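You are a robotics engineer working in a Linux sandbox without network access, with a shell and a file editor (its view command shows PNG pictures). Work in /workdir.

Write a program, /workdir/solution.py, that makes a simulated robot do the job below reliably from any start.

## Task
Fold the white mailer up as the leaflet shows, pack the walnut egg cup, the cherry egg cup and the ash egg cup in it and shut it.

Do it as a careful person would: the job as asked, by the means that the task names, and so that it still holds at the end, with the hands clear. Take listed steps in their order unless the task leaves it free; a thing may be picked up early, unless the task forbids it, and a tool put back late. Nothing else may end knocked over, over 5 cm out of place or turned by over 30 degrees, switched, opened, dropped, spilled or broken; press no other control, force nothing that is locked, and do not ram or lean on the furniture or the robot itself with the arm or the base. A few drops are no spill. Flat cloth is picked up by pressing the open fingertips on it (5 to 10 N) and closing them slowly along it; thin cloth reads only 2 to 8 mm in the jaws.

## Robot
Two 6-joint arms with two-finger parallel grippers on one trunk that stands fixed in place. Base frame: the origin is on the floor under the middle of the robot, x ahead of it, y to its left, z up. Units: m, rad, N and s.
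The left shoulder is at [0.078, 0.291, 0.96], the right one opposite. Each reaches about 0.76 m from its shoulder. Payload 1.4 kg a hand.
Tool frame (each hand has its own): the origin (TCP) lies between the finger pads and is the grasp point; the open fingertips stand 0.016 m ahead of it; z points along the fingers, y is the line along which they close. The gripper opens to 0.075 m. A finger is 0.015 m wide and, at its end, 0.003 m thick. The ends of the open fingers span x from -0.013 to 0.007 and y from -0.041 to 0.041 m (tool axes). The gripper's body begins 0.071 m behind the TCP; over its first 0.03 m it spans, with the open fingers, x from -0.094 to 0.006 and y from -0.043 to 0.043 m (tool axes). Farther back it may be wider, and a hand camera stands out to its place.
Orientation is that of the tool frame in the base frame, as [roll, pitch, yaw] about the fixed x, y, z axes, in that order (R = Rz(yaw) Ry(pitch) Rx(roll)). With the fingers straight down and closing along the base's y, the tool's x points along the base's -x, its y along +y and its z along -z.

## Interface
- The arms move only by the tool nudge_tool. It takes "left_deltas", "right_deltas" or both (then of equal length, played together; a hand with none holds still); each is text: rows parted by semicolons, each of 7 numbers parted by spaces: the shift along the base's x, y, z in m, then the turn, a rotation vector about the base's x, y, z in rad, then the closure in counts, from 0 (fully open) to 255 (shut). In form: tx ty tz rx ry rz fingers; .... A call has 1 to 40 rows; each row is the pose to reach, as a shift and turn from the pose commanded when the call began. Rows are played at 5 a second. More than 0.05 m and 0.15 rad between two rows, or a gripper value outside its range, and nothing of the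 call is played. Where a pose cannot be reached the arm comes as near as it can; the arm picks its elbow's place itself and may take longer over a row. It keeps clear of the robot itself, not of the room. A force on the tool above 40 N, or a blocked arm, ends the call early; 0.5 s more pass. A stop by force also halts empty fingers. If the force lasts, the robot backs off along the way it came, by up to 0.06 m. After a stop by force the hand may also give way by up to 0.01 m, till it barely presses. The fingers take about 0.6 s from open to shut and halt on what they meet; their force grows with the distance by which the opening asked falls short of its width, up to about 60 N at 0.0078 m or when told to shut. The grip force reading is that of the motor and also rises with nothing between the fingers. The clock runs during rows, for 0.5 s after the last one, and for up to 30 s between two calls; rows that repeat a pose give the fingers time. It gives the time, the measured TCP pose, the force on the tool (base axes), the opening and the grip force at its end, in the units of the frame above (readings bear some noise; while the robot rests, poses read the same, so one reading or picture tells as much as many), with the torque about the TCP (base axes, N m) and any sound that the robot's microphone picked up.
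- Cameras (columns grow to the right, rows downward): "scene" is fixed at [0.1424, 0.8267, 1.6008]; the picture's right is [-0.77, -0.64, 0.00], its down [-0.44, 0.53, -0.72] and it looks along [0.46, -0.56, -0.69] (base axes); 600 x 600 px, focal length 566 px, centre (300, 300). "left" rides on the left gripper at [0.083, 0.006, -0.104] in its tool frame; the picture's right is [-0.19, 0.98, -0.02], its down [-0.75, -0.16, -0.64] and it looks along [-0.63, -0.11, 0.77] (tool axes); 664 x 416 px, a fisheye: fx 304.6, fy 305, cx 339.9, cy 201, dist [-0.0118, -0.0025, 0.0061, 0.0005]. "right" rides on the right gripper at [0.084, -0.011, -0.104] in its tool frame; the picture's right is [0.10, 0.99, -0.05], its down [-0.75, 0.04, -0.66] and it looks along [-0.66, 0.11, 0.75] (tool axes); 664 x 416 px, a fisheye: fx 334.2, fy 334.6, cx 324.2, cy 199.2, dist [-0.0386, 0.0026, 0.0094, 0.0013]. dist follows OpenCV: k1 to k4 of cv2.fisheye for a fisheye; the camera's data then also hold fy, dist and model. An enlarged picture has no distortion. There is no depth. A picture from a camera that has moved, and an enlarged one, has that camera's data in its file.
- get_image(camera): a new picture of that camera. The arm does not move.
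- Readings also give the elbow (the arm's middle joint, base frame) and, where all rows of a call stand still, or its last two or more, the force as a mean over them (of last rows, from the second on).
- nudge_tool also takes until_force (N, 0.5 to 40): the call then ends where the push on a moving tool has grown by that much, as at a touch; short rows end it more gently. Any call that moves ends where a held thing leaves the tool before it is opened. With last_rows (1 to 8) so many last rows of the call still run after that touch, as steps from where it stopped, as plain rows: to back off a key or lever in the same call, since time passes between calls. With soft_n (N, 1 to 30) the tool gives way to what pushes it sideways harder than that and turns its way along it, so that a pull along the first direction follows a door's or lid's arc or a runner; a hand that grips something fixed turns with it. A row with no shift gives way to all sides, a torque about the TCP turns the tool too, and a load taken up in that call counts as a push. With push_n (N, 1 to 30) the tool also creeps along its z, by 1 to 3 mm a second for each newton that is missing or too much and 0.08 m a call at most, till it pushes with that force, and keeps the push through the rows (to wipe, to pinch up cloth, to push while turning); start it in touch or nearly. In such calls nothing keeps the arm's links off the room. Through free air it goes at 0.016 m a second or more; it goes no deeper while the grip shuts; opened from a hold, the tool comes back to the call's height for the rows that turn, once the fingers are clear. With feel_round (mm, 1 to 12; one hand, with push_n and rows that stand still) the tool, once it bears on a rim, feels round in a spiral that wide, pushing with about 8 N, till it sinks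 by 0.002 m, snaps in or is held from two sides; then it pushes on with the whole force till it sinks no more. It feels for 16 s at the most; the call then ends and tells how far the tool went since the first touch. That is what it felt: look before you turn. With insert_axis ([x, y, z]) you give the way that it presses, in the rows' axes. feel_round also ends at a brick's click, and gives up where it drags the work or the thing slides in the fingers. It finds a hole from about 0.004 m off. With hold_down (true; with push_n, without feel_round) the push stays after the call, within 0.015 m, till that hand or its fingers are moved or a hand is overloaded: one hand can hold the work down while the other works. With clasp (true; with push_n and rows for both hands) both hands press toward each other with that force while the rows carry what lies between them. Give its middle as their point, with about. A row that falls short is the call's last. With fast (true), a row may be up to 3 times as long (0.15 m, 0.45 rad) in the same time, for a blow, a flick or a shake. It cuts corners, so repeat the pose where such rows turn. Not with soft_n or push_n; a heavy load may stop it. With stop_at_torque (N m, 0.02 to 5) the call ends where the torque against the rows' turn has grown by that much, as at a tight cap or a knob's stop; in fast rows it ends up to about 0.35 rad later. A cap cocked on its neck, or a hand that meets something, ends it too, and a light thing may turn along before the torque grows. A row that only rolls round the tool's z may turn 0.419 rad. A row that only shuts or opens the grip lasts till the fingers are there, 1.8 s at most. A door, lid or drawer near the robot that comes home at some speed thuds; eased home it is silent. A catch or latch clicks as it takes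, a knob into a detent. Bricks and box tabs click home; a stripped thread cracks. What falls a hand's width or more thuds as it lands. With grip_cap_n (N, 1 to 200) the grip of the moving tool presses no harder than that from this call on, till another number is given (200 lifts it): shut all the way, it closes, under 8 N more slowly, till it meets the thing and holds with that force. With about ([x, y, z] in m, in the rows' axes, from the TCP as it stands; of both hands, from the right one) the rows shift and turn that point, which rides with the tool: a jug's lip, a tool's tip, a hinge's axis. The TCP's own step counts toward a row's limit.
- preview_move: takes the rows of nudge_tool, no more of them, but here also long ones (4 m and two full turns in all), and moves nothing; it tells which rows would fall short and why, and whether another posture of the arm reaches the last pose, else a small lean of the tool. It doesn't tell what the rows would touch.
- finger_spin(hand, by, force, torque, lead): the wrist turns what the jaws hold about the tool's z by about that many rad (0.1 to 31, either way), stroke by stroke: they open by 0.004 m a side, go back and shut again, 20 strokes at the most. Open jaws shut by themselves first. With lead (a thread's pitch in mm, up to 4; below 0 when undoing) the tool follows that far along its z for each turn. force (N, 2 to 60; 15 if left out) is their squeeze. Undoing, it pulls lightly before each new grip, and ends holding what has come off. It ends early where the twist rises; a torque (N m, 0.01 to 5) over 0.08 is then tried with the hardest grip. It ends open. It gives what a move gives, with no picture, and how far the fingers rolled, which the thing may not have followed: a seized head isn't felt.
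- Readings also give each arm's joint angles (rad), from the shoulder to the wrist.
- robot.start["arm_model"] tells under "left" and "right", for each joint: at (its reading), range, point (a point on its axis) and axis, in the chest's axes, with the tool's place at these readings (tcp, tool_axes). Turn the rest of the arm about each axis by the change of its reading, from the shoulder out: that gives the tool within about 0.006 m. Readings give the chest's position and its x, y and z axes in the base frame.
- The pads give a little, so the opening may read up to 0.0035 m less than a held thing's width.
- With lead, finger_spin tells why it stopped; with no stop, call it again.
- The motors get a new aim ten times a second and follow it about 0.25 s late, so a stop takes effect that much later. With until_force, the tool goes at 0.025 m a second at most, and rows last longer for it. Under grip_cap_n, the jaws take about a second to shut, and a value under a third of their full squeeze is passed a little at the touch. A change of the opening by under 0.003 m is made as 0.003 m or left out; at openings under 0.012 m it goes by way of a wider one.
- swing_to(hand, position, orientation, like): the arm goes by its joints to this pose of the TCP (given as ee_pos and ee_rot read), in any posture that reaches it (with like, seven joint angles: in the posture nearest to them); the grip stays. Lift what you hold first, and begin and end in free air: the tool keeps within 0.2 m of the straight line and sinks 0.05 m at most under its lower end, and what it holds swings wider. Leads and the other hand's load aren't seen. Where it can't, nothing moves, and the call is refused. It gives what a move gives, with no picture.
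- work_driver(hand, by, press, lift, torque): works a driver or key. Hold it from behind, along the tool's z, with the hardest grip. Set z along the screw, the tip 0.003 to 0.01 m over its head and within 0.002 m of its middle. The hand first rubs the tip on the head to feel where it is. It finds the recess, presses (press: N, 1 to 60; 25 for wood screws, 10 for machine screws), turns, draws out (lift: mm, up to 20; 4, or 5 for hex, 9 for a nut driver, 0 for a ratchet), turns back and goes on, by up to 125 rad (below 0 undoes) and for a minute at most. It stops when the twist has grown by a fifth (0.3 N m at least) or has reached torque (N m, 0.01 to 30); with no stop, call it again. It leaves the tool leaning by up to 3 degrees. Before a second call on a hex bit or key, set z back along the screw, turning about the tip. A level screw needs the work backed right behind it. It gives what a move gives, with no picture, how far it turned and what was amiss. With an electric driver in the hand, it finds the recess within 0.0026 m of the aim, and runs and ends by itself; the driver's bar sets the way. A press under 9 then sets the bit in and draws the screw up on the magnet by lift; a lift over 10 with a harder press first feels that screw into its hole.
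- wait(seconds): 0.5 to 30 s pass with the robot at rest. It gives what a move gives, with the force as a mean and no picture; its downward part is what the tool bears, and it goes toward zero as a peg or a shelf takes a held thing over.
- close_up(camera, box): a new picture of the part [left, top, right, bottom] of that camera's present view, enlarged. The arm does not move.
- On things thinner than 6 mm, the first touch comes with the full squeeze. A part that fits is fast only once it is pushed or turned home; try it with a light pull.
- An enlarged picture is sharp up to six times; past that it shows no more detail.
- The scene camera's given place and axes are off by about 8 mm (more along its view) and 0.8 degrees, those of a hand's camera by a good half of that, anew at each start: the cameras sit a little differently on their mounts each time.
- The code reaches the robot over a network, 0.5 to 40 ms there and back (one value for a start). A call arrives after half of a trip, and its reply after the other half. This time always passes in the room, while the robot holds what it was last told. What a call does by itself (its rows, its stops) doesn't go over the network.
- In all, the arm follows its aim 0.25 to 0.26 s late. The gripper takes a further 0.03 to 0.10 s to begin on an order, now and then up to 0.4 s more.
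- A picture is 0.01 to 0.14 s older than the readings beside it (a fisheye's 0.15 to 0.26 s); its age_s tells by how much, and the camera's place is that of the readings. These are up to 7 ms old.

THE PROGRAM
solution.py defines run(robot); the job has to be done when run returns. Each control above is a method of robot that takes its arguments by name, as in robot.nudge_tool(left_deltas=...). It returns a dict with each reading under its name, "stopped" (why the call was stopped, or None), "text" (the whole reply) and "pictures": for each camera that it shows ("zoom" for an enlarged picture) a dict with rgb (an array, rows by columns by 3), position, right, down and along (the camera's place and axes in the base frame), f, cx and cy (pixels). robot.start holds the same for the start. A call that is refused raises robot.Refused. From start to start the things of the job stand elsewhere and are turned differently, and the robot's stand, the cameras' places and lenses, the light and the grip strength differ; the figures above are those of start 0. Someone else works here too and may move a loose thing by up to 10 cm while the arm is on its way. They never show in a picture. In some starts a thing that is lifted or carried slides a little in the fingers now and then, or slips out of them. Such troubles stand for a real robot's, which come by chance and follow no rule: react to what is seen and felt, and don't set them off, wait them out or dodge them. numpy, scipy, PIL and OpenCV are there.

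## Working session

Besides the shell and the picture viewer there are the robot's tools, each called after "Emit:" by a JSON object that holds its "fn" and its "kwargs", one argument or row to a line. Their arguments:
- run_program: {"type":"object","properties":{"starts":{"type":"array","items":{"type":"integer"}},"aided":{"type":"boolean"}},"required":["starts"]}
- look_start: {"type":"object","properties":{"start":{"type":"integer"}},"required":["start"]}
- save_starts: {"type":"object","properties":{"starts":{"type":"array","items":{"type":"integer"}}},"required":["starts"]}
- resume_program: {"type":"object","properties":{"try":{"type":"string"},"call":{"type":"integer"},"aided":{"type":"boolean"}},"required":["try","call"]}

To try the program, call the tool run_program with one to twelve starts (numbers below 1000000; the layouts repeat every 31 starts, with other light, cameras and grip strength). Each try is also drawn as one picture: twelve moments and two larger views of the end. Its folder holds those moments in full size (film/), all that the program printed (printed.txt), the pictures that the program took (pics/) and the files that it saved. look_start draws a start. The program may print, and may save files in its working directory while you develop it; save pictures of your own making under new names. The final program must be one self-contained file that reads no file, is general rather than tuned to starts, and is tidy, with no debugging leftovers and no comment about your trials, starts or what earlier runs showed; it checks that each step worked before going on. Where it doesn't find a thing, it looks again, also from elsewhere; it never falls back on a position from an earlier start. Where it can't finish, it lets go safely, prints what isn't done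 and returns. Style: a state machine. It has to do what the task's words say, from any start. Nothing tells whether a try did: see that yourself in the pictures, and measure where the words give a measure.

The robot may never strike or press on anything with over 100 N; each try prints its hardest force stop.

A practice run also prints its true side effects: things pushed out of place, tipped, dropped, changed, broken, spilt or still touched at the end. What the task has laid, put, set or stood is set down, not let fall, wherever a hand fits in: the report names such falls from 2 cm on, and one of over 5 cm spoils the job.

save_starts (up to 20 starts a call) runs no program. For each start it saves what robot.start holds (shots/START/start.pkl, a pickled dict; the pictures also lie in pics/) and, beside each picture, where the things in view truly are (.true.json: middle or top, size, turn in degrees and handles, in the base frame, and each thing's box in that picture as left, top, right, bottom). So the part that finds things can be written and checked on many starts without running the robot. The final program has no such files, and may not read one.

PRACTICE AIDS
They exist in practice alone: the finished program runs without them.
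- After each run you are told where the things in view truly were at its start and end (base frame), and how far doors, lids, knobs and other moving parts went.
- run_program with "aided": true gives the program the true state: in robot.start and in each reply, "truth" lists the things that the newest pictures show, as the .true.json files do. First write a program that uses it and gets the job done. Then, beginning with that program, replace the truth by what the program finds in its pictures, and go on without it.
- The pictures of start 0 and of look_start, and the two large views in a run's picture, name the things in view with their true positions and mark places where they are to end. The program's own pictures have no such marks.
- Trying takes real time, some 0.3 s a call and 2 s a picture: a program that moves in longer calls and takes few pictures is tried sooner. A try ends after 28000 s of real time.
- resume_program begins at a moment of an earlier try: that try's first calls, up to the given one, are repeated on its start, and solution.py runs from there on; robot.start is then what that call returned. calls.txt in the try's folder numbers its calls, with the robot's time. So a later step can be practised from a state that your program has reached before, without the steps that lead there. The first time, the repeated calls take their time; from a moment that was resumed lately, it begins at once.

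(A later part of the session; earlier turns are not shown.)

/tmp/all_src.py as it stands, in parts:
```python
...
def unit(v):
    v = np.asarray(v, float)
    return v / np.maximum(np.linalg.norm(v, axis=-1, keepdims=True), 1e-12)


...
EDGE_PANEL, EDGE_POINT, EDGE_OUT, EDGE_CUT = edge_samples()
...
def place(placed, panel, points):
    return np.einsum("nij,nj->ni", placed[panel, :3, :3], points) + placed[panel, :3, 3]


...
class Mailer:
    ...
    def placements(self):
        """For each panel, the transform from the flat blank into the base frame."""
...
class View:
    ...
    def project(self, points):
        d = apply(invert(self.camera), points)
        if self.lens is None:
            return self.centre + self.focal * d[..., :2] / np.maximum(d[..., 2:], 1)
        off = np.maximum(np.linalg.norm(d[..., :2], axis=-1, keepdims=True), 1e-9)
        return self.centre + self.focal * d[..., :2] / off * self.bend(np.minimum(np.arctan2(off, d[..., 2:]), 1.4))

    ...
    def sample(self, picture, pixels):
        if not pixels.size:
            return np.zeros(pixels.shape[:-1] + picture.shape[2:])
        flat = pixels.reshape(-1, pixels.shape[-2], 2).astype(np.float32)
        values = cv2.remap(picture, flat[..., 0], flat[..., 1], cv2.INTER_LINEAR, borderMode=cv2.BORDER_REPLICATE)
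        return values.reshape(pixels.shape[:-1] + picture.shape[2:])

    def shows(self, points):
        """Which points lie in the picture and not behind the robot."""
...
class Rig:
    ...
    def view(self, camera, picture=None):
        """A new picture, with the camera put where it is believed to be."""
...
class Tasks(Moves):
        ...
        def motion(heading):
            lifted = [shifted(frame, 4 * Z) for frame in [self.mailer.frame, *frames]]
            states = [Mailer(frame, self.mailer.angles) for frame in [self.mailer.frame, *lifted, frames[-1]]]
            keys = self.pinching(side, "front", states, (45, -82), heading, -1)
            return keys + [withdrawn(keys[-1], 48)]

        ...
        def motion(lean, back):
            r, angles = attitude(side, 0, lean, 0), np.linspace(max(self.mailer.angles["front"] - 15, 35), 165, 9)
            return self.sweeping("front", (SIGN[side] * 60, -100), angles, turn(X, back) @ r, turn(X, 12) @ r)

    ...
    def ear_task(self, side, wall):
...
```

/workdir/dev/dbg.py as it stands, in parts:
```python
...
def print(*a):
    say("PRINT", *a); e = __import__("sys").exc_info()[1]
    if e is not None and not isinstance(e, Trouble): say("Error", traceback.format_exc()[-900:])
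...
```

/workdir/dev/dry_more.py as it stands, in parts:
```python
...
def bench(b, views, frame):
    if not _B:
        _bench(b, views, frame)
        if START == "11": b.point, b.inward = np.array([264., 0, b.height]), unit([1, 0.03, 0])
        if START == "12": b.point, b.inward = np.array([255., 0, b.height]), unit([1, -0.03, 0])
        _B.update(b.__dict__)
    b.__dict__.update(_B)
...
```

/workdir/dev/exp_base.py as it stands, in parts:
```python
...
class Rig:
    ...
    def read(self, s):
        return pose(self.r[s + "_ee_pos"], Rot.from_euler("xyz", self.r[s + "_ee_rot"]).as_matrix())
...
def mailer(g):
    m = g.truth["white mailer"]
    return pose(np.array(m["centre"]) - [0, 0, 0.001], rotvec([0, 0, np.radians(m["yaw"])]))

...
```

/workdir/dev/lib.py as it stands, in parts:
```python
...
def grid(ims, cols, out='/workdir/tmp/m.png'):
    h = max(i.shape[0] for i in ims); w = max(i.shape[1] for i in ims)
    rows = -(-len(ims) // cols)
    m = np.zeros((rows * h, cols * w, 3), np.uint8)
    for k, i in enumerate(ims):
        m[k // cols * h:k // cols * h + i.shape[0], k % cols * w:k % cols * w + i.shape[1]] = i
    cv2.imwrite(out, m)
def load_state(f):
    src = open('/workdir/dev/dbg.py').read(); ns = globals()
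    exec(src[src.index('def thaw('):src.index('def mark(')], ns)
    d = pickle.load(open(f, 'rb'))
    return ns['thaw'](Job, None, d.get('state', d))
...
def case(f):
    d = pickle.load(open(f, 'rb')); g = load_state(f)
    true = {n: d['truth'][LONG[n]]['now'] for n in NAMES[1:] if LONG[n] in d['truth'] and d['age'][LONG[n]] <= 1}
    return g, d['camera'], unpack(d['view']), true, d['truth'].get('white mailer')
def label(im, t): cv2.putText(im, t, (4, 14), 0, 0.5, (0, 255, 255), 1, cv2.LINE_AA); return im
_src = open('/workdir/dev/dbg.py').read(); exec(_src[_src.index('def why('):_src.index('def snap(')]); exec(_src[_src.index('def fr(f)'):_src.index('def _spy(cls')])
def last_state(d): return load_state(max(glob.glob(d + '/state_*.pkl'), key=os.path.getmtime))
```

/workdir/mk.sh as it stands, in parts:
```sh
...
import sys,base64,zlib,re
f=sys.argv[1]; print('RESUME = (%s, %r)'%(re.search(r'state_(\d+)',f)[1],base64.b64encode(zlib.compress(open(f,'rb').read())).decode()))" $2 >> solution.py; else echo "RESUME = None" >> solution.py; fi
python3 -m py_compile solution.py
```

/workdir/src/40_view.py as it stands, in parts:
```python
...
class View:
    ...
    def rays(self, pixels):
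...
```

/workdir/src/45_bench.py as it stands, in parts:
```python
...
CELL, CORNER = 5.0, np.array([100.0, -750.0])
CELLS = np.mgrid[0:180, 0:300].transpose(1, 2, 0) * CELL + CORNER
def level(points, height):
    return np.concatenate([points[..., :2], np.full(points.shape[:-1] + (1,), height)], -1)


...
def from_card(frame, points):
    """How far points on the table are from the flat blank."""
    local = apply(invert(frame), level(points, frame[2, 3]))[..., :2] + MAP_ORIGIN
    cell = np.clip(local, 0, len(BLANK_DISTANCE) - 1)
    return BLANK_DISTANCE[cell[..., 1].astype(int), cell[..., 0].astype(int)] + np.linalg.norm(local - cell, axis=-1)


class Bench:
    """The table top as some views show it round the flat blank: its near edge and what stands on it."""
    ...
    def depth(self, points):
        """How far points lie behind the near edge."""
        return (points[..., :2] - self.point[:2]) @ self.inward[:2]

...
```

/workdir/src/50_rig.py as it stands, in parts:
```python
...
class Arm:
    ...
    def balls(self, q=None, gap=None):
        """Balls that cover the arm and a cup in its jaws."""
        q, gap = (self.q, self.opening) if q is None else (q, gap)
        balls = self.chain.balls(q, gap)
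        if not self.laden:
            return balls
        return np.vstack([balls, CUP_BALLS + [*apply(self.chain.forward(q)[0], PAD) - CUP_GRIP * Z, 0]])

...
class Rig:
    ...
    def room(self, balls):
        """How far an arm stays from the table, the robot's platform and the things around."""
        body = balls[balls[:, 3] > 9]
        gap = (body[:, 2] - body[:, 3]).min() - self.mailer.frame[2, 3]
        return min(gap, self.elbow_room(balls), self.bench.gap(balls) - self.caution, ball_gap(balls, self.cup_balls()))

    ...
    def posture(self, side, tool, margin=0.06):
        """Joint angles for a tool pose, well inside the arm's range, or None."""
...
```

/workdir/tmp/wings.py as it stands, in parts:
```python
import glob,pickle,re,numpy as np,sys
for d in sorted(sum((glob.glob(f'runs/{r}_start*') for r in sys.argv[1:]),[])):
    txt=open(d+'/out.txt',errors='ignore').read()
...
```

```bash
cd /workdir; sed -n 175,240p src/70_job.py; cat src/45_bench.py | sed -n 1,75p; grep -n "def room" -A12 src/50_rig.py; cat > tmp/s2.py <<'E'
exec(open('/workdir/dev/lib.py').read())
g = load_state('runs/109_start128/state_219.pkl')
im = cv2.cvtColor((255 * ~g.bench.taken).astype(np.uint8), cv2.COLOR_GRAY2BGR); print(CELLS[0,0], CELLS[-1,-1], CELL, im.shape)
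pts = place(g.mailer.placements(), EDGE_PANEL, EDGE_POINT)
for p in pts: im[np.linalg.norm(CELLS[..., :2] - p[:2], axis=-1) < CELL*0.7] = (0, 160, 0)
t = g.ear_task("right", "back")
k = t.motion(*t.options[0])[1]; q = g.posture("right", k.way.pose); b = g.arms["right"].chain.balls(q, 0)
for p in b:
    r = g.room(p[None])
    if r < 10: print(p, r); im[np.linalg.norm(CELLS[..., :2] - p[:2], axis=-1) < CELL] = (0, 0, 255)
im[np.abs(g.bench.depth(CELLS if CELLS.shape[-1] == 3 else level(CELLS, 0))) < CELL / 2] = (255, 0, 0)
im = cv2.resize(im[::-1, ::-1], None, fx=2, fy=2, interpolation=0)
grid([im, cv2.imread('runs/109_start128/v214s.jpg')], 2)
E
OMP_NUM_THREADS=1 python3 tmp/s2.py
```

```text
        return "fold_front"

    def fold_back(self):
        side = "right"
        if self.mailer.angles["back"] > 70 - 2 * self.tries["fold_back"]:
            return "fold_ears"
        tasks = self.back_tasks(side)
        frames = [self.on_table(y, depth, yaw) for yaw in (-110, -100, -120) for depth in (55, 75, 35)
                  for y in sorted(range(10, 260, 40), key=lambda y: abs(y - self.mailer.frame[1, 3]))]
        self.make_room(frames, *tasks)
        keys = self.prepare(tasks[0], 36, 60)
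        if tasks[0].roll:
            self.lift_wing(side, keys, *tasks)
        else:
            self.follow(side, keys[:7])
        self.check_pinch(side)
        self.expect({"back": 77}, 25)
        self.expect({"lid": -20, side + " wing": -5}, 9)
        self.follow(side, keys[7:12])
        self.wait(15)
        self.follow(side, keys[12:13])
        self.inspect(side)
        return "fold_back"

    def lift_wing(self, side, keys, taking, swinging):
        """The other hand rolls the blank so that the jaws can take the wing, and then holds the blank down."""
        helper = OTHER[side]
        press = self.later_hold(swinging)
        held = self.arms[helper].aimed()
        self.move(helper, self.rolling(helper, held, taking.roll))
        try:
            self.follow(side, keys[:6])
        finally:
            self.play({helper: self.arms[helper].rows([Way(held)]), side: self.arms[side].rows([keys[6].way])})
        self.intend({"back": 12, "lid": 4, side + " wing": 14}, 5)
        self.hold(helper, swinging.brace, press)

    def fold_ears(self):
        for side, wall in itertools.product(SIDES, ("front", "back")):
            name = f"{side} {wall} ear"
            if self.mailer.angles[name] < 80:
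                keys = self.begin(self.ear_task(side, wall), 0, 70)
                self.intend({name: 90}, 36)
                self.follow(side, keys)
                self.wait(10)
                self.follow(side, keys[:3:-1])
                self.inspect(side, "back")
                return "fold_ears"
        return "fold_walls"

    def fold_walls(self):
        if len(self.seated) == 2:
            return "fold_wings"
        side = "left" if "right" in self.seated else "right"
        outer, top, inner = (self.mailer.angles[name] for name in side_wall(side))
        if outer > 78 and top + inner > 160:
            self.tries[side + " wall"] += 1
            (self.press_wall if self.tries[side + " wall"] % 2 else self.stroke_wall)(side)
        elif self.seated or 85 < self.mailer.angles["front"] < 95:
            self.wipe_wall(side)
        else:
            self.set_front(OTHER[side])
            return "fold_walls"
        if self.heard.count("click") >= 2:
            self.seated.add(side)
            self.expect(self.locked(), LOCKED)
# ---------------------------------------------------------------- the table top

CUP_HEIGHT, CUP_GRIP, PAD = 43.0, 33.0, np.array([-6.0, 0, 0])
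CUP_BALLS = np.array([[0, 0, 16, 19], [0, 0, 36, 23]])
CUP_RIM = np.array([[x, y, CUP_HEIGHT] for x in (-20, 20) for y in (-20, 20)])
CELL, CORNER = 5.0, np.array([100.0, -750.0])
CELLS = np.mgrid[0:180, 0:300].transpose(1, 2, 0) * CELL + CORNER


def level(points, height):
    return np.concatenate([points[..., :2], np.full(points.shape[:-1] + (1,), height)], -1)


def find_blank(view, heights):
    """The frame in which the flat blank's outline best fits a view."""
    best, pick = (-1, None), EDGE_CUT & (panel_at(EDGE_POINT + 6 * EDGE_OUT) < 0)
    for height in heights:
        points = level(CELLS, height)
        pale = cv2.GaussianBlur(np.log(view.sample(view.pale, view.project(points)) + 40), (0, 0), 1.2)
        fall = -np.dstack(np.gradient(pale))
        fall *= view.shows(points)[..., None] / (np.linalg.norm(fall, axis=2, keepdims=True) + 0.03)
        fall = np.pad(fall, ((60, 60), (60, 60), (0, 0))).astype(np.float32)
        for yaw in range(0, 360, 3):
            pattern = np.zeros((121, 121, 2), np.float32)
            cell = np.round(EDGE_POINT[pick] @ turn(Z, yaw).T / CELL).astype(int) + 60
            np.add.at(pattern, (cell[:, 0], cell[:, 1]), (EDGE_OUT[pick] @ turn(Z, yaw).T)[:, :2])
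            _, score, _, (column, row) = cv2.minMaxLoc(cv2.matchTemplate(fall, pattern, cv2.TM_CCORR))
            if score / pick.sum() > best[0]:
                best = score / pick.sum(), pose(points[row, column], turn(Z, yaw))
    return best


def from_card(frame, points):
    """How far points on the table are from the flat blank."""
    local = apply(invert(frame), level(points, frame[2, 3]))[..., :2] + MAP_ORIGIN
    cell = np.clip(local, 0, len(BLANK_DISTANCE) - 1)
    return BLANK_DISTANCE[cell[..., 1].astype(int), cell[..., 0].astype(int)] + np.linalg.norm(local - cell, axis=-1)


class Bench:
    """The table top as some views show it round the flat blank: its near edge and what stands on it."""

    def __init__(self, views, frame):
        self.height = frame[2, 3]
        self.point, self.inward = self.find_edge(views, frame)
        points = level(CELLS, self.height)
        away, inside = from_card(frame, points), self.depth(points) > 15
        bare, seen = np.zeros((2, *away.shape))
        for view in views:
            shown = view.shows(points) & (unit(view.camera[:3, 3] - points)[..., 2] > 0.4)
            rgb = np.log(view.sample(cv2.GaussianBlur(view.rgb, (0, 0), 1), view.project(points)) + 8)
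            around, card = shown & inside & (away > 10) & (away < 90), shown & (away == 0)
            if around.sum() > 200 and card.sum() > 100:
                tint = rgb[..., :2] - rgb[..., 2:]
                wood, white = np.median(tint[around], 0), np.median(tint[card], 0)
                bare += shown & ((tint - white) @ (wood - white) > 0.62 * (wood - white) @ (wood - white))
                seen += shown
        taken = ndimage.binary_opening((bare < 0.3 * seen) & inside & (away > 12), iterations=2)
        parts = ndimage.label(taken)[0]
        # Along the edge, shadows and the floor may pass for things.
        weight = np.where(self.depth(points) > 90, 1, 0.25) * (points[..., 0] > frame[0, 3])
        self.taken = (np.bincount(parts.ravel(), weight.ravel()) * CELL ** 2 > 6000)[parts] & taken
        self.free = ndimage.distance_transform_edt(~self.taken) * CELL

    def find_edge(self, views, frame):
        xs, ys = np.arange(150, 600, 1.5), np.arange(-450, 650, 6.0)
        points = level(np.dstack(np.meshgrid(xs, ys, indexing="ij")), self.height)
        steps, off_card = np.zeros(points.shape[:2]), from_card(frame, points) > 12
        for view in views:
            bright = np.log(view.sample(view.rgb[..., 0], view.project(points)) + 10)
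            outer, inner, farther = (np.roll(bright, k, 0) for k in (2, -2, -24))
            step = np.clip(inner - outer, -0.12, 0.12) - np.clip(farther - inner - 0.12, 0, 0.12)
            steps += step * (view.shows(points) & view.shows(points - 36 * X) & off_card & np.roll(off_card, -24, 0))
        best = -np.inf, None, None
        for slope in np.arange(-0.35, 0.35, 0.004):
308:    def room(self, balls):
309-        """How far an arm stays from the table, the robot's platform and the things around."""
310-        body = balls[balls[:, 3] > 9]
311-        gap = (body[:, 2] - body[:, 3]).min() - self.mailer.frame[2, 3]
312-        return min(gap, self.elbow_room(balls), self.bench.gap(balls) - self.caution, ball_gap(balls, self.cup_balls()))
313-
314-    def cup_balls(self):
315-        """Balls round the cups; none once all are safe in the mailer."""
316-        feet = self.cups + [apply(self.mailer.frame, foot) for foot in self.packed if len(self.packed) < 3]
317-        return np.reshape([CUP_BALLS + [*foot, 0] for foot in feet], (-1, 4))
318-
319-    def route(self, side, goal, gap):
320-        """Rows through free air to the joint angles goal."""
[ 100. -750.] [995. 745.] 5.0 (180, 300, 3)
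[ 542.69 -193.96  777.81   14.  ] 4.027756377319946
[ 551.81 -176.44  802.99   14.  ] -9.0
[ 560.92 -158.93  828.17   14.  ] -14.0
[ 527.25 -165.27  804.1    14.  ] 6.615528128088304
[ 536.36 -147.75  829.28   14.  ] -2.819660112501051
[ 546.05 -190.26  814.69   16.  ] 4.615528128088304Traceback (most recent call last):
  File "/workdir/tmp/s2.py", line 9, in <module>
    r = g.room(p[None])
  File "/tmp/all_src.py", line 1127, in room
    gap = (body[:, 2] - body[:, 3]).min() - self.mailer.frame[2, 3]
          ~~~~~~~~~~~~~~~~~~~~~~~~~~~~~^^
    return umr_minimum(a, axis, None, out, keepdims, initial, where)
ValueError: zero-size array to reduction operation minimum which has no identity
```

View /workdir/tmp/m.png

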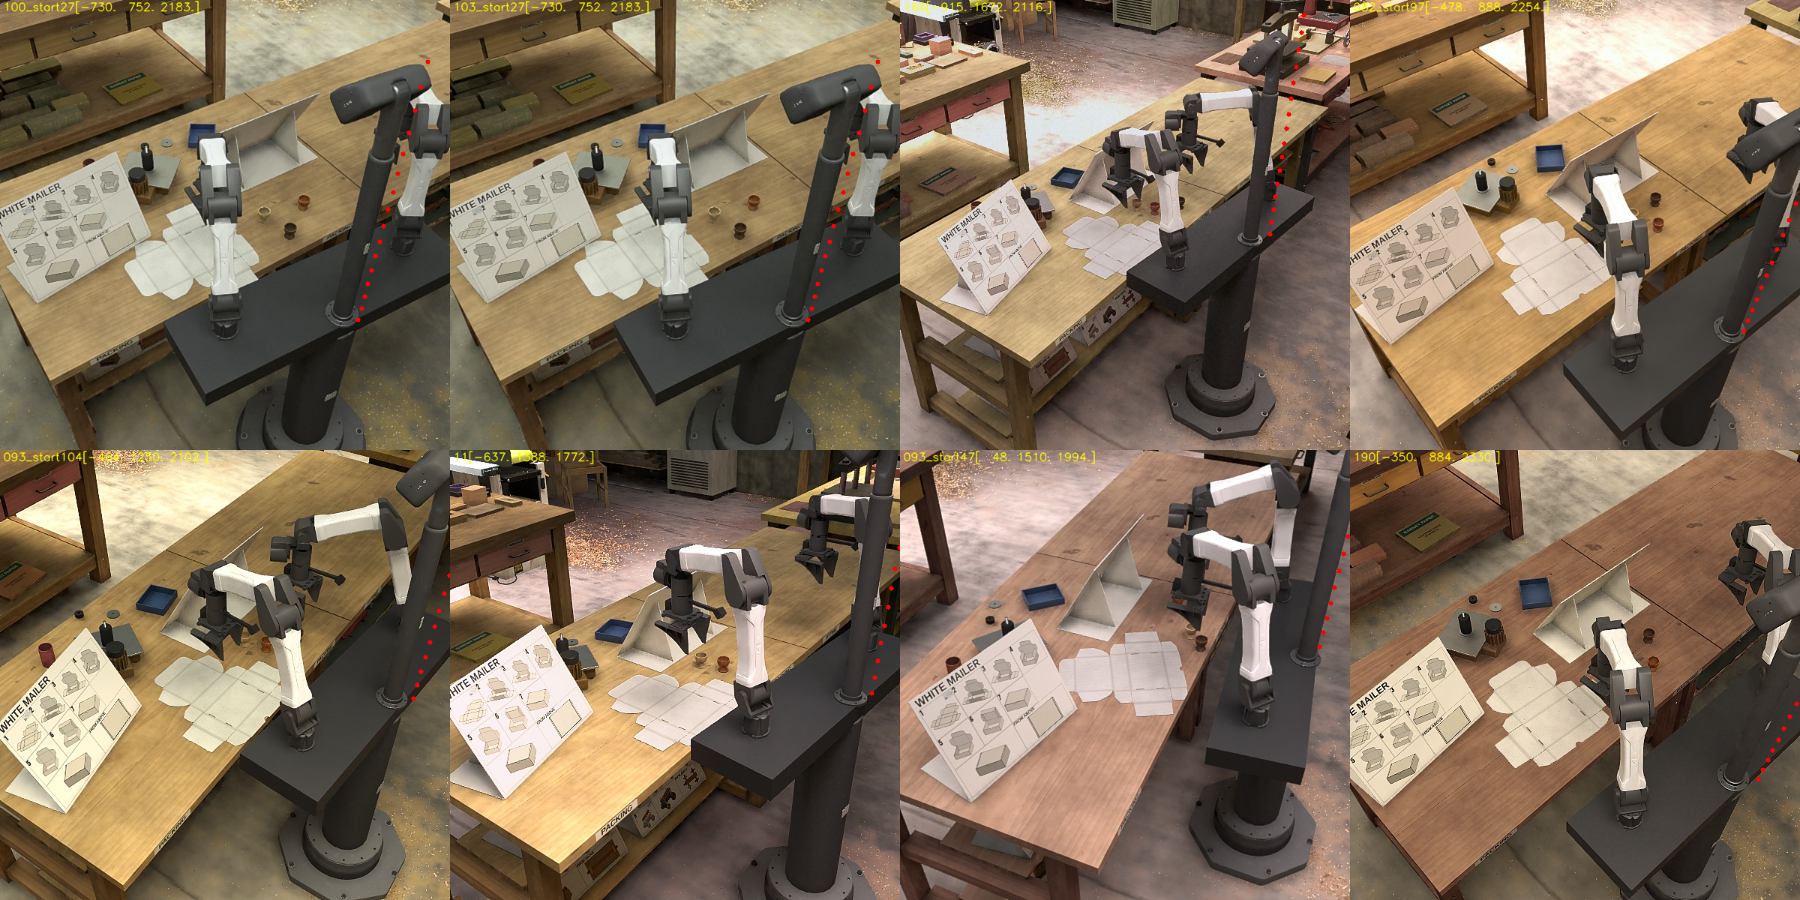

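```bash
cd /workdir; sed -i 's/r = g.room(p\[None\])/r = g.bench.gap(p[None])/' tmp/s2.py; OMP_NUM_THREADS=1 python3 tmp/s2.py; sed -n 76,100p src/45_bench.py; grep -i -m12 "leaflet\|stand\|egg cup" runs/109_start128/printed.txt | cut -c1-200; sed -n 1,30p runs/109_start128/out.txt | cut -c1-200
```

```text
[ 100. -750.] [995. 745.] 5.0 (180, 300, 3)
[ 542.69 -193.96  777.81   14.  ] 4.027756377319946
[ 551.81 -176.44  802.99   14.  ] -9.0
[ 560.92 -158.93  828.17   14.  ] -14.0
[ 527.25 -165.27  804.1    14.  ] 6.615528128088304
[ 536.36 -147.75  829.28   14.  ] -2.819660112501051
[ 546.05 -190.26  814.69   16.  ] 4.615528128088304
[ 519.78 -114.88  764.13    6.5 ] -1.5
[ 523.19 -108.31  773.57    6.5 ] 0.5710678118654755
[ 505.74 -124.71  771.6    10.  ] 5.0
[ 511.16 -114.31  786.55   10.  ] 4.142135623730951
[ 523.93 -132.99  770.77   10.  ] -10.0
[ 529.34 -122.59  785.72   10.  ] -10.0
[ 507.92 -145.04  781.14   13.  ] 7.615528128088304
[ 515.04 -131.35  800.81   13.  ] -3.0
[ 532.18 -154.34  778.83   13.  ] -5.9289321881345245
[ 539.29 -140.66  798.51   13.  ] -13.0
[ 552.49 -167.91  780.92   13.  ] -13.0
[ 559.61 -154.23  800.59   13.  ] -13.0
[ 543.36 -208.51  893.71   41.  ] 1.7200187265876536
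            rows = np.arange(len(xs) - 30)[:, None] + np.round(slope * ys / 1.5).astype(int)
            along = steps[np.clip(rows, 0, len(xs) - 1), np.arange(len(ys))]
            score = (along * (rows > 2) * (rows < len(xs) - 25)).sum(1)
            score[xs[:-30] + slope * frame[1, 3] > frame[0, 3] - 30] = -np.inf
            if score.max() > best[0]:
                best = score.max(), np.array([xs[score.argmax()], 0, self.height]), unit([1, -slope, 0])
        return best[1:]

    def depth(self, points):
        """How far points lie behind the near edge."""
        return (points[..., :2] - self.point[:2]) @ self.inward[:2]

    def clearance(self, points):
        cell = np.clip(np.round((points[..., :2] - CORNER) / CELL), 0, np.array(self.free.shape) - 1).astype(int)
        return self.free[cell[..., 0], cell[..., 1]]

    def gap(self, balls):
        """How far balls stay from the things on the table, which are taken to be tall and to lean back."""
        height = balls[:, 2] - self.height
        aside = self.clearance(balls[:, :3] - np.outer(np.clip(0.3 * height, 0, 34), self.inward))
        return (np.hypot(aside, np.maximum(height - 275, 0)) - balls[:, 3]).min()


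def find_cups(view, bench, low, high):
    """Upright cups between two corners, found by their round rims: (clearness, foot), the clearest first."""
[1] look s 0.94x570 0.2s box=[479 199 744],-91,0 est=[462.5 188.1 744.9],-92.4 
=== MARK survey t=13 real=14 call 3
[5] look l 0.94x386 0.1s box=[479 199 744],-91,0 est=[477.8 203.9 742.5],-92.2 
[8] look l 0.98x339 0.1s box=[479 199 744],-91,0 est=[473.3 190.8 742.5],-92.2 
[10] look l 0.98x436 0.1s box=[479 199 744],-91,0 est=[475.6 189.9 740.8],-92.1 
[13] look l 0.99x407 0.1s box=[479 199 744],-91,0 est=[475.8 189.9 741.8],-92.1 
[16] look l 0.98x471 0.3s box=[479 199 744],-91,0 est=[475.9 189.1 742.3],-92.1 
[21] look r 0.93x346 0.3s box=[479 199 744],-91,0 est=[475.1 189.8 740.8],-92.2 
[23] look r 0.98x349 0.1s box=[479 199 744],-91,0 est=[475.9 190.1 742.4],-92.1 
[25] look r 0.96x434 0.1s box=[479 199 744],-91,0 est=[475.2 190.3 743.8],-92.2 
[27] look r 0.98x335 0.1s box=[479 199 744],-91,0 est=[475.  189.8 742.9],-92.2 
[29] look r 0.96x397 0.4s box=[479 199 744],-91,0 est=[474.7 189.4 743.1],-92.2 
[31] look s 0.97x258 0.3s box=[479 199 744],-91,0 est=[474.7 189.1 743.1],-92.2 
   cups 33 [0.79, 0.71, 0.32, 0.3]
   cups 35 [0.33, 0.32, 0.32, 0.32]
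   cups 37 [0.71, 0.41, 0.4, 0.39]
  search_cups [[414, -202], [502, -162], [508, -286]] true [ 527 -274  764] [ 428 -192  764] [ 517 -150  764] edge 300,1.7 15s
=== MARK clear_cups t=0 real=117 call 37
   cups 39 [0.8]
   cups 52 [0.81]
  move_cup -> [[469, -399]] true [ 485 -386  764] [ 428 -192  764] [ 517 -150  764] 21s
-- clear_cups 52
   cups 54 [0.79, 0.15]
   cups 64 [0.8, 0.31, 0.15]
  move_cup -> [[383, -400]] true [ 485 -386  764] [ 398 -388  764] [ 517 -150  764] 19s
-- clear_cups 64
   cups 66 [0.76]
   cups 78 [0.72, 0.23, 0.18, 0.18]
  move_cup -> [[553, -401]] true [ 485 -386  764] [ 398 -388  764] [ 567 -385  764] 26s
-- clear_cups 78
```

View /workdir/tmp/m.png

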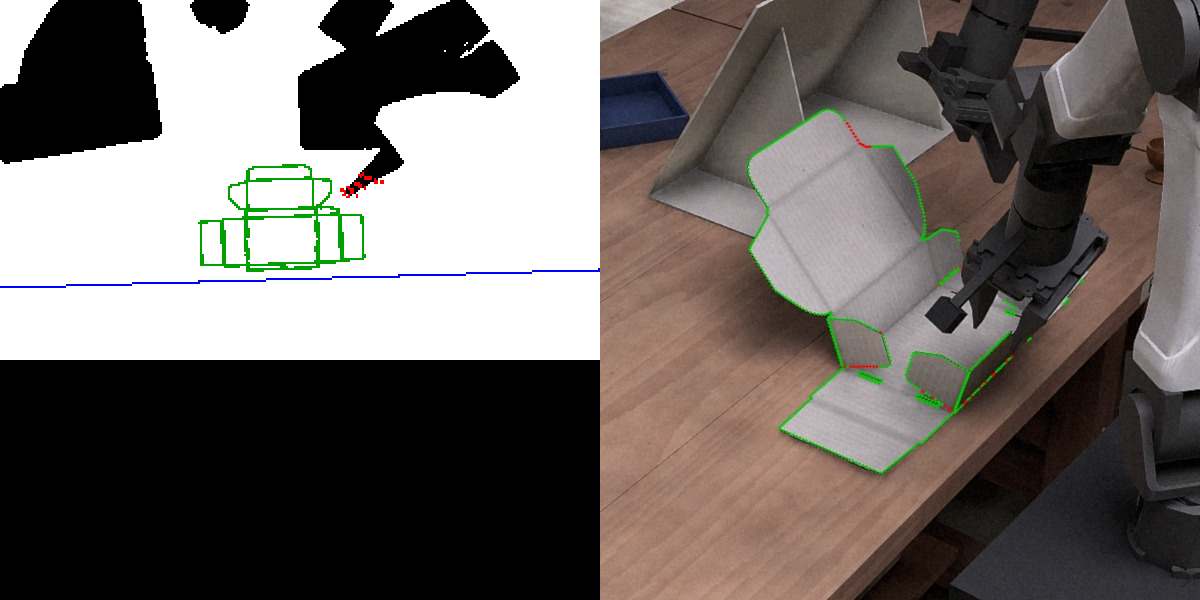

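```bash
cd /workdir; cat > tmp/s3.py <<'E'
exec(open('/workdir/dev/lib.py').read())
ims = []
for f in sorted(glob.glob('runs/109_start128/v0[0-3]*.pkl'))[:12]:
    g, cam, v, true, box = case(f)
    pts = level(CELLS, 743)[30:150, 50:230]
    sh = v.shows(pts) & (unit(v.camera[:3, 3] - pts)[..., 2] > 0.4)
    rgb = v.sample(v.rgb, v.project(pts)) * (0.25 + 0.75 * sh[..., None])
    ims.append(label(cv2.resize(rgb[::-1, ::-1, ::-1].astype(np.uint8), None, fx=2, fy=2), f[-9:]))
grid(ims, 4)
E
OMP_NUM_THREADS=1 python3 tmp/s3.py; sed -n 150,279p src/69_porter.py; grep -n "album" -B8 -A6 src/50_rig.py | sed -n 1,90p
```

```text
        for _ in range(12):
            if len(self.cups + self.packed) == 3:
                return
            target = cells[np.argmax(neighbours @ unseen)]
            side = "left" if target[1] > 200 else "right"
            try:
                self.vantage(side, target, lambda view, q: unseen @ shown(view), (260, 360))
            except Trouble:
                unseen *= np.linalg.norm(cells - target, axis=1) > 100
                continue
            view = self.view(side)
            unseen *= np.where(shown(view), 0.08, 1)
            for foot in self.cups_near(view, target, 300):
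                self.note_cup(foot)
        raise Trouble("not all egg cups were found")

    def note_cup(self, foot):
        if len(self.cups + self.packed) < 3 and ball_gap(CUP_BALLS + [*foot, 0], self.cup_balls()) > -14:
            if self.mailer.holds(foot):
                self.packed.append(apply(invert(self.mailer.frame), foot))
            else:
                self.cups.append(foot)

    def cups_near(self, view, point, reach):
        feet = [foot for clearness, foot in find_cups(view, self.bench, point - reach - 30, point + reach + 30)
                if clearness > 0.57 and np.linalg.norm((foot - point)[:2]) < reach]
        self.shades += [(foot, cup_shade(view, foot)) for foot in feet]
        return feet

    def shade(self, foot):
        """The shade of the cup that was last seen at a place."""
        return min(self.shades[::-1], key=lambda seen: max(np.linalg.norm(seen[0] - foot), 25))[1]

    def cup_plans(self, side, foot, spots):
        """The roomiest way to take up a cup and set it on one of the spots, the hand leaning the same at both."""
        best, rolls = Team(-99, None, None), sorted(range(0, 360, 15), key=lambda roll: abs(roll - 180))
        for lean in (12, 24, 36, 0, 48, 54):
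            if best.margin > (5 if lean < 40 else 0):
                break
            takes = [(foot, roll, lean, gap) for gap in (OPEN, 54) for roll in rolls]
            puts = [(spot, roll, lean, 56) for spot in spots for roll in rolls]
            for take in self.plans(side, self.gripping, takes):
                for put in self.plans(side, self.gripping, puts):
                    best = max(best, Team(min(take.margin, put.margin), take, put), key=lambda team: team.margin)
        return best

    def forget_cup(self, foot):
        self.cups = [other for other in self.cups if other is not foot]

    def move_cup(self, foot, spots, lift, least=Hands.TIGHT):
        """Carries a cup, lifted by so much, to one of the spots and sees it stand there; tells whether a hand can."""
        self.forget_cup(foot)
        for side in SIDES[::-1]:
            margin, take, put = self.cup_plans(side, foot, spots)
            if margin > least:
                break
        else:
            self.cups.append(foot)
            return False
        arm, spot, (self.last_cup, roll, lean, gap) = self.arms[side], put.option[0], take.option
        self.park(OTHER[side])
        self.let_go(side)
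        self.overlook(side, foot, roll)
        keys = self.gripping(self.sight_cup(side, foot), roll, lean, gap)
        self.travel(side, arm.chain.inverse(keys[0].way.pose, take.q)[0], gap)
        self.settle(side)
        self.holding[side], self.taken_from = (None, OPEN, 60), (take.q, keys[-1].way.pose)
        self.follow(side, keys)
        self.move(side, Way(keys[-1].way.pose))
        self.check_grip(side)
        self.move(side, Way(shifted(keys[-1].way.pose, lift * Z)))
        self.check_grip(side)
        tool = self.gripping(*put.option)[-1].way.pose
        self.travel(side, arm.chain.inverse(shifted(tool, lift * Z), put.q)[0], 0)
        self.settle(side)
        if self.mailer.holds(spot):
            frame = self.mailer.frame
            self.approach(side, arm.aim, 0)
            tool, spot = self.mailer.frame @ invert(frame) @ tool, apply(self.mailer.frame @ invert(frame), spot)
        self.check_grip(side)
        self.set_down(side, tool)
        if lean > 36:
            self.overlook(side, spot, put.option[1])
        self.note_cup((spot + self.sight_cup(side, spot)) / 2)
        return True

    def overlook(self, side, foot, roll):
        """Takes a hand over a cup, as upright as it can be, since a steep view tells a place best."""
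        def worth(view, q):
            return view.shows(foot + CUP_RIM).mean() + unit(view.camera[:3, 3] - foot)[2]

        plans = self.plans(side, lambda lean: self.gripping(foot, roll, lean, OPEN)[:1], [(-10,), (0,), (12,), (24,)])
        if plans:
            self.travel(side, plans[0].q, OPEN)
            self.settle(side)
        else:
            self.vantage(side, foot, worth, (200, 330))

    def sight_cup(self, side, foot):
        self.last_cup = foot
        for seen in self.cups_near(self.view(side), foot, 20):
            return seen
        raise Trouble("an egg cup isn't where it should be")

    def check_grip(self, side):
        arm = self.arms[side]
        arm.laden = 28 < arm.opening < 50
        if not arm.laden:
            raise Trouble("no egg cup is in the jaws")

    def set_down(self, side, tool):
        """Where the cup's foot catches on another cup, it is lowered a little farther from that."""
        arm = self.arms[side]
        for _ in range(3):
            self.move(side, Way(shifted(tool, 28 * Z), pace=10))
            away = min((apply(tool, PAD) - self.cup_balls()[:, :3]) * [1, 1, 0], key=np.linalg.norm, default=99 * X)
            if (arm.tool() - arm.aimed())[2, 3] < 8 or np.linalg.norm(away) > 65:
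                break
            tool = shifted(tool, 6 * unit(away))
            self.move(side, Way(shifted(tool, 55 * Z)))
        self.move(side, Way(shifted(tool, 15 * Z), pace=10), Way(tool, pace=5), Way(tool, force=-3 * Z))
        tool, gap = arm.tool(), arm.opening + 14
        above = shifted(tool, 70 * Z)
        self.move(side, Way(tool), Way(tool, gap), Way(tool, gap), Way(tool @ pose(-20 * Z), gap), Way(above, gap),
                  Way(above, OPEN))
        arm.laden = False
        del self.holding[side]


143-    """Moves the arms, takes pictures and keeps track of the mailer."""
144-
145-    def __init__(self, robot):
146-        self.robot = robot
147-        self.arms = {side: Arm(robot.start, side) for side in SIDES}
148-        self.belief = Belief()
149-        self.mailer = None
150-        self.doubt, self.rivals = dict.fromkeys(NAMES[1:], 0.3), []
151:        self.bench, self.cups, self.packed, self.album = None, [], [], []
152-        self.heard = ""
153-        self.first_pictures = robot.start["pictures"]
154-        self.random = np.random.default_rng(1)
155-        self.holding, self.seated = {}, set()
156-        self.caution = 45.0
157-
--
247-                break
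248-        if not tries:
249-            return None
250-        _, fit, self.belief, slide = max(tries, key=lambda entry: entry[0])
251-        self.recalibrate()
252-        view.camera = self.belief.frame() @ invert(fit.mailer.frame) @ fit.view.camera
253-        self.mailer = Mailer(self.belief.frame(), fit.mailer.angles)
254-        if self.caution:
255:            self.album = self.album * (slide[0] < 20) + [(view, invert(self.mailer.frame) @ view.camera)]
256-        else:
257-            self.bench.height = self.mailer.frame[2, 3]
258-        self.doubt = dict(zip(NAMES[1:], np.maximum(np.degrees(np.sqrt(np.diag(fit.cover)[6:])), 0.3)))
259-        return fit
260-
261-    def look(self, camera):
```

View /workdir/tmp/m.png

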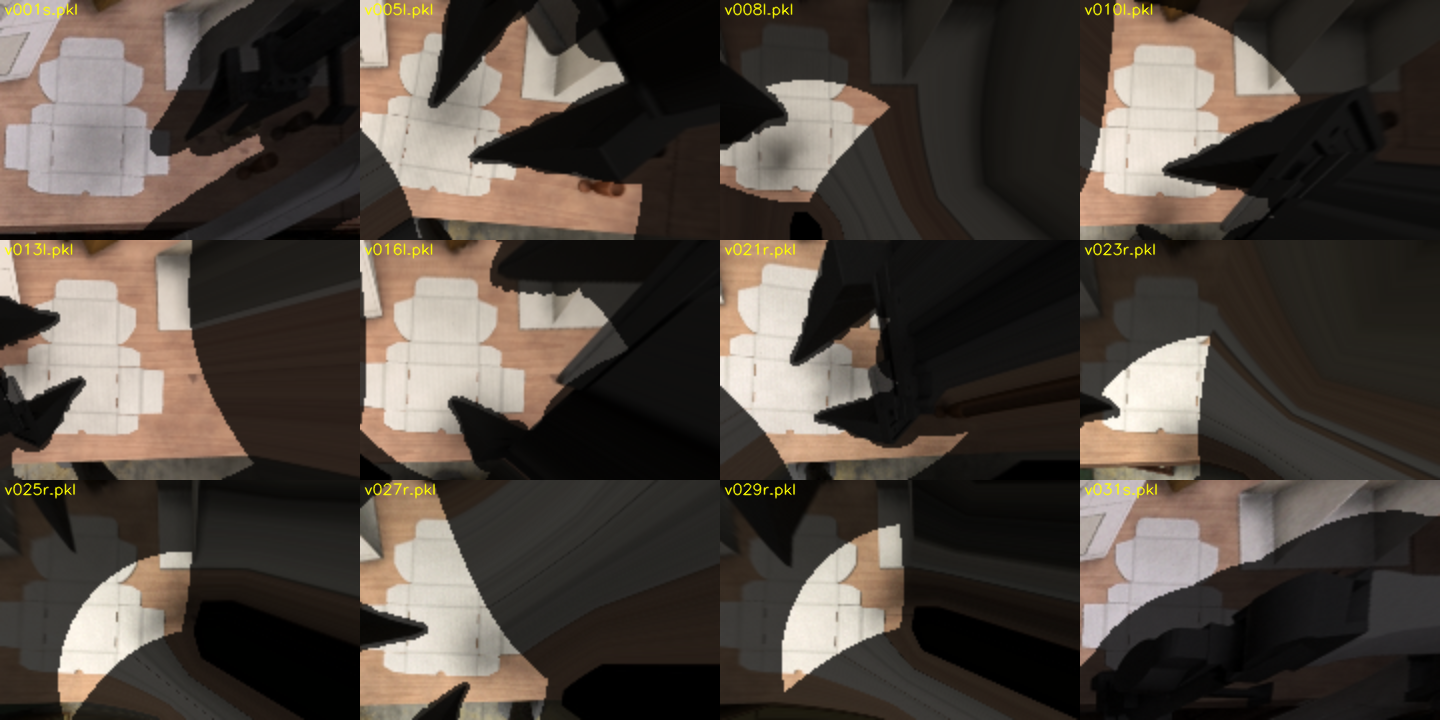

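```bash
cd /workdir; sed -n 1,75p src/40_view.py; grep -n "FINGER\|HAND\|def balls" -A1 src/20_chain.py | head -60; grep -n "def view" -A16 src/50_rig.py; cat > tmp/s4.py <<'E'
exec(open('/workdir/dev/lib.py').read())
ims = []
for f in ['v016l', 'v005l', 'v021r', 'v027r']:
    g, cam, v, true, box = case(f'runs/109_start128/{f}.pkl')
    h, w = v.rgb.shape[:2]
    px = np.dstack(np.meshgrid(np.arange(w), np.arange(h))).reshape(-1, 2).astype(float)
    sh = v.shows(v.camera[:3, 3] + 400 * v.rays(px)).reshape(h, w)
    im = (255 * (v.rgb[..., ::-1] / 255) ** 0.6).astype(np.uint8).copy()
    im[sh ^ ndimage.binary_erosion(sh)] = (0, 255, 0)
    ims.append(im)
grid(ims, 2)
E
OMP_NUM_THREADS=1 python3 tmp/s4.py
```

```text
# ---------------------------------------------------------------- pictures

LOCKED = 0.1


class View:
    """A picture with its camera (axes: right, down, along) and the balls that may hide things from it."""

    def __init__(self, picture):
        self.rgb = np.asarray(picture["rgb"], np.float32)
        self.soft = cv2.GaussianBlur(self.rgb, (0, 0), 0.6)
        self.pale = self.soft @ np.float32([0, 0.3, 0.7])
        turned = Rotation.from_matrix(np.column_stack([picture[k] for k in ("right", "down", "along")])).as_matrix()
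        self.given = pose(np.array(picture["position"]) * 1000, turned)
        self.camera = self.given
        self.focal = np.array([picture["f"], picture.get("fy") or picture["f"]])
        self.centre = np.array([picture["cx"], picture["cy"]]) - 0.5
        self.lens = picture["dist"] if picture.get("model") == "fisheye" else None
        self.balls = np.zeros((0, 4))

    def put(self, camera, balls):
        self.camera = camera
        balls = np.vstack([balls, SHOULDERS, MAST])
        self.balls = balls[np.linalg.norm(balls[:, :3] - camera[:3, 3], axis=1) > 60] + [0, 0, 0, 5]

    def bend(self, angle):
        return angle * (1 + sum(k * angle ** (2 * i + 2) for i, k in enumerate(self.lens)))

    def project(self, points):
        d = apply(invert(self.camera), points)
        if self.lens is None:
            return self.centre + self.focal * d[..., :2] / np.maximum(d[..., 2:], 1)
        off = np.maximum(np.linalg.norm(d[..., :2], axis=-1, keepdims=True), 1e-9)
        return self.centre + self.focal * d[..., :2] / off * self.bend(np.minimum(np.arctan2(off, d[..., 2:]), 1.4))

    def rays(self, pixels):
        d = (np.asarray(pixels, float) - self.centre) / self.focal
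        off = np.maximum(np.linalg.norm(d, axis=-1, keepdims=True), 1e-9)
        angle = np.arctan(off)
        if self.lens is not None:
            angle = off
            for _ in range(6):
                angle = angle + 0.8 * (off - self.bend(np.minimum(angle, 1.4)))
        return np.concatenate([d / off * np.sin(angle), np.cos(angle)], -1) @ self.camera[:3, :3].T

    def sample(self, picture, pixels):
        if not pixels.size:
            return np.zeros(pixels.shape[:-1] + picture.shape[2:])
        flat = pixels.reshape(-1, pixels.shape[-2], 2).astype(np.float32)
        values = cv2.remap(picture, flat[..., 0], flat[..., 1], cv2.INTER_LINEAR, borderMode=cv2.BORDER_REPLICATE)
        return values.reshape(pixels.shape[:-1] + picture.shape[2:])

    def shows(self, points):
        """Which points lie in the picture and not behind the robot."""
        pixels = self.project(points)
        inside = ((pixels > 3) & (pixels < np.array(self.rgb.shape[1::-1]) - 4)).all(-1)
        if self.lens is not None:
            inside &= np.linalg.norm(pixels - self.centre, axis=-1) < 0.47 * self.rgb.shape[1]
        sight, balls = points - self.camera[:3, 3], self.balls[:, :3] - self.camera[:3, 3]
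        if self.camera[2, 3] > PLATFORM[1]:
            share = np.maximum(PLATFORM[1] - points[..., 2], 0) / np.maximum(-sight[..., 2], 1)
            crossing = points - share[..., None] * sight
            inside &= (crossing[..., 0] > PLATFORM[0]) | (crossing[..., 1] > 550)
        along = unit(sight) @ balls.T
        hidden = ((balls ** 2).sum(1) - along ** 2 < self.balls[:, 3] ** 2) & (along > 0)
        return inside & ~(hidden & (along < np.linalg.norm(sight, axis=-1)[..., None] + 5)).any(-1)


def find_fingertip(view, point):
    """The pixel of a dark fingertip's end, near where point should show against something pale; or None."""
    x, y = np.round(view.project(point)).astype(int) - 36
    patch = cv2.resize(view.pale[y:y + 80, x:x + 72], None, fx=4, fy=4, interpolation=cv2.INTER_CUBIC)
    dark, pale = np.percentile(patch, [2, 70])
    parts, count = ndimage.label(ndimage.binary_opening(patch < (dark + pale) / 2, iterations=3))
    sizes = [(parts == k).sum() * (parts[-4] == k).any() for k in range(1, count + 1)]
5:FINGER = 10.5
6-PLATFORM = 172, 900
--
19:FINGER_SKIN = finger_skin()
20-
--
121:    def balls(self, q, gap):
122-        """Balls that cover the hand and the arm."""
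210:    def view(self, camera, picture=None):
211-        """A new picture, with the camera put where it is believed to be."""
212-        view = View(picture or self.robot.get_image(camera=camera)["pictures"][camera])
213-        if camera == "scene":
214-            where = moved(view.given, self.belief["scene"])
215-        else:
216-            arm = self.arms[camera]
217-            self.belief.travelled(camera, np.linalg.norm(arm.q - arm.seen_at))
218-            arm.seen_at = arm.q
219-            self.recalibrate()
220-            where = arm.tool() @ arm.mount
221-        view.put(where, np.vstack([self.cup_balls()] + [arm.balls() + [0, 0, 0, 0.6 * self.caution * (side != camera)]
222-                                                        for side, arm in self.arms.items()]))
223-        return view
224-
225-    def recalibrate(self):
226-        for side, arm in self.arms.items():
```

View /workdir/tmp/m.png

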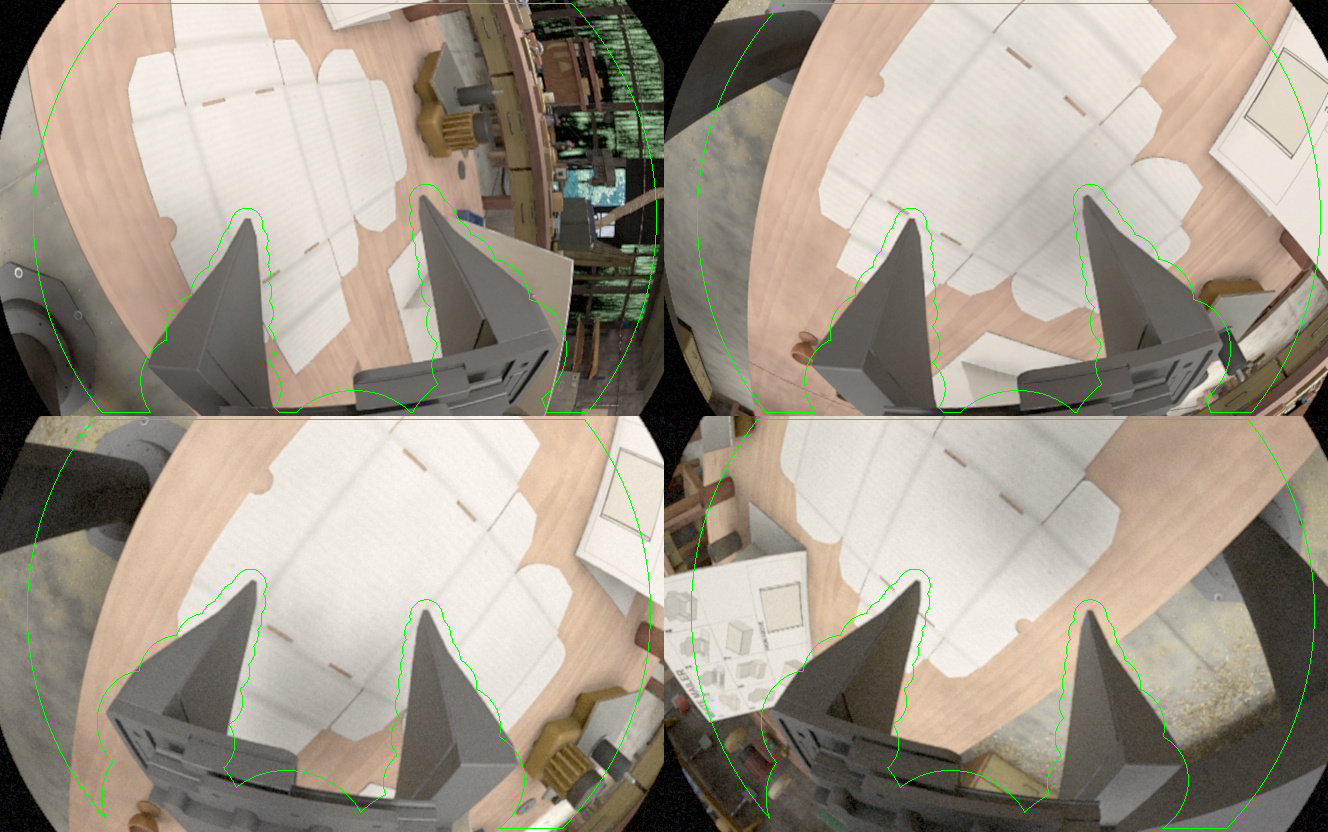

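```bash
cd /workdir; cat tmp/ed.py; cp src/45_bench.py tmp/45_old.py; python3 - <<'E'
p='src/45_bench.py'; s=open(p).read()
a=s[s.index("        for view in views:\n            shown = view.shows(points) & (unit"):s.index("        taken = ndimage.binary_opening")]
b='''        for view in views:
            pixels = view.project(points)
            shown = view.shows(points) & (unit(view.camera[:3, 3] - points)[..., 2] > 0.4)
            rgb = np.log(view.sample(cv2.GaussianBlur(view.rgb, (0, 0), 1), pixels) + 8)
            around, card = shown & inside & (away > 10) & (away < 90), shown & (away == 0)
            if around.sum() > 200 and card.sum() > 100:
                # What is dark at the foot of a picture is the rack of the jaws.
                shown &= (pixels[..., 1] < 0.68 * len(view.rgb)) | (rgb[..., 0] > np.median(rgb[around][:, 0]) - 0.6)
                tint = rgb[..., :2] - rgb[..., 2:]
                wood, white = np.median(tint[around], 0), np.median(tint[card], 0)
                bare += shown & ((tint - white) @ (wood - white) > 0.62 * (wood - white) @ (wood - white))
                seen += shown
'''
open(p,'w').write(s.replace(a,b))
E
cat > tmp/s5.py <<'E'
exec(open('/workdir/dev/lib.py').read())
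dirs = sorted(d for r in ('093','099','103','109') for d in glob.glob(f'runs/{r}_start*'))
ims = []
for d in dirs:
    st = sorted(glob.glob(d + '/state_*.pkl'), key=lambda f: int(re.findall(r'state_(\d+)', f)[0]))
    if len(st) < 3: continue
    n = int(re.findall(r'state_(\d+)', st[1])[0]); g0 = load_state(st[2])
    views = []
    for f in sorted(glob.glob(d + '/v*.pkl')):
        if int(f[-8:-5]) > n: break
        try: g, cam, v, true, box = case(f)
        except Exception as e: continue
        views.append(v); frame = g.mailer.frame
    if not views: continue
    b = Bench(views, frame)
    im = np.full(b.taken.shape + (3,), 255, np.uint8)
    im[g0.bench.taken] = (0, 0, 255); im[b.taken] = (0, 160, 0); im[b.taken & g0.bench.taken] = 0
    im[from_card(frame, level(CELLS, 0)) == 0] = 200
    im = cv2.copyMakeBorder(im[30:][::-1, ::-1].copy(), 1, 1, 1, 1, 0)
    cv2.putText(im, d[5:], (4, 145), 0, 0.4, (255, 0, 0), 1, cv2.LINE_AA); ims.append(im)
grid(ims, 6)
E
OMP_NUM_THREADS=1 python3 tmp/s5.py
```

```text
def sub(f, a, b):
    import glob
    f = glob.glob(f'/workdir/src/{f}*')[0] if isinstance(f, int) else f
    s = open(f).read(); assert s.count(a) == 1, (f, a, s.count(a)); open(f, 'w').write(s.replace(a, b, 1))
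def cut(f, a, b, new):
    import glob
    f = glob.glob(f'/workdir/src/{f}*')[0] if isinstance(f, int) else f
    s = open(f).read(); i = s.index(a); j = s.index(b, i + 1) if b else len(s); open(f, 'w').write(s[:i] + new + s[j:])
```

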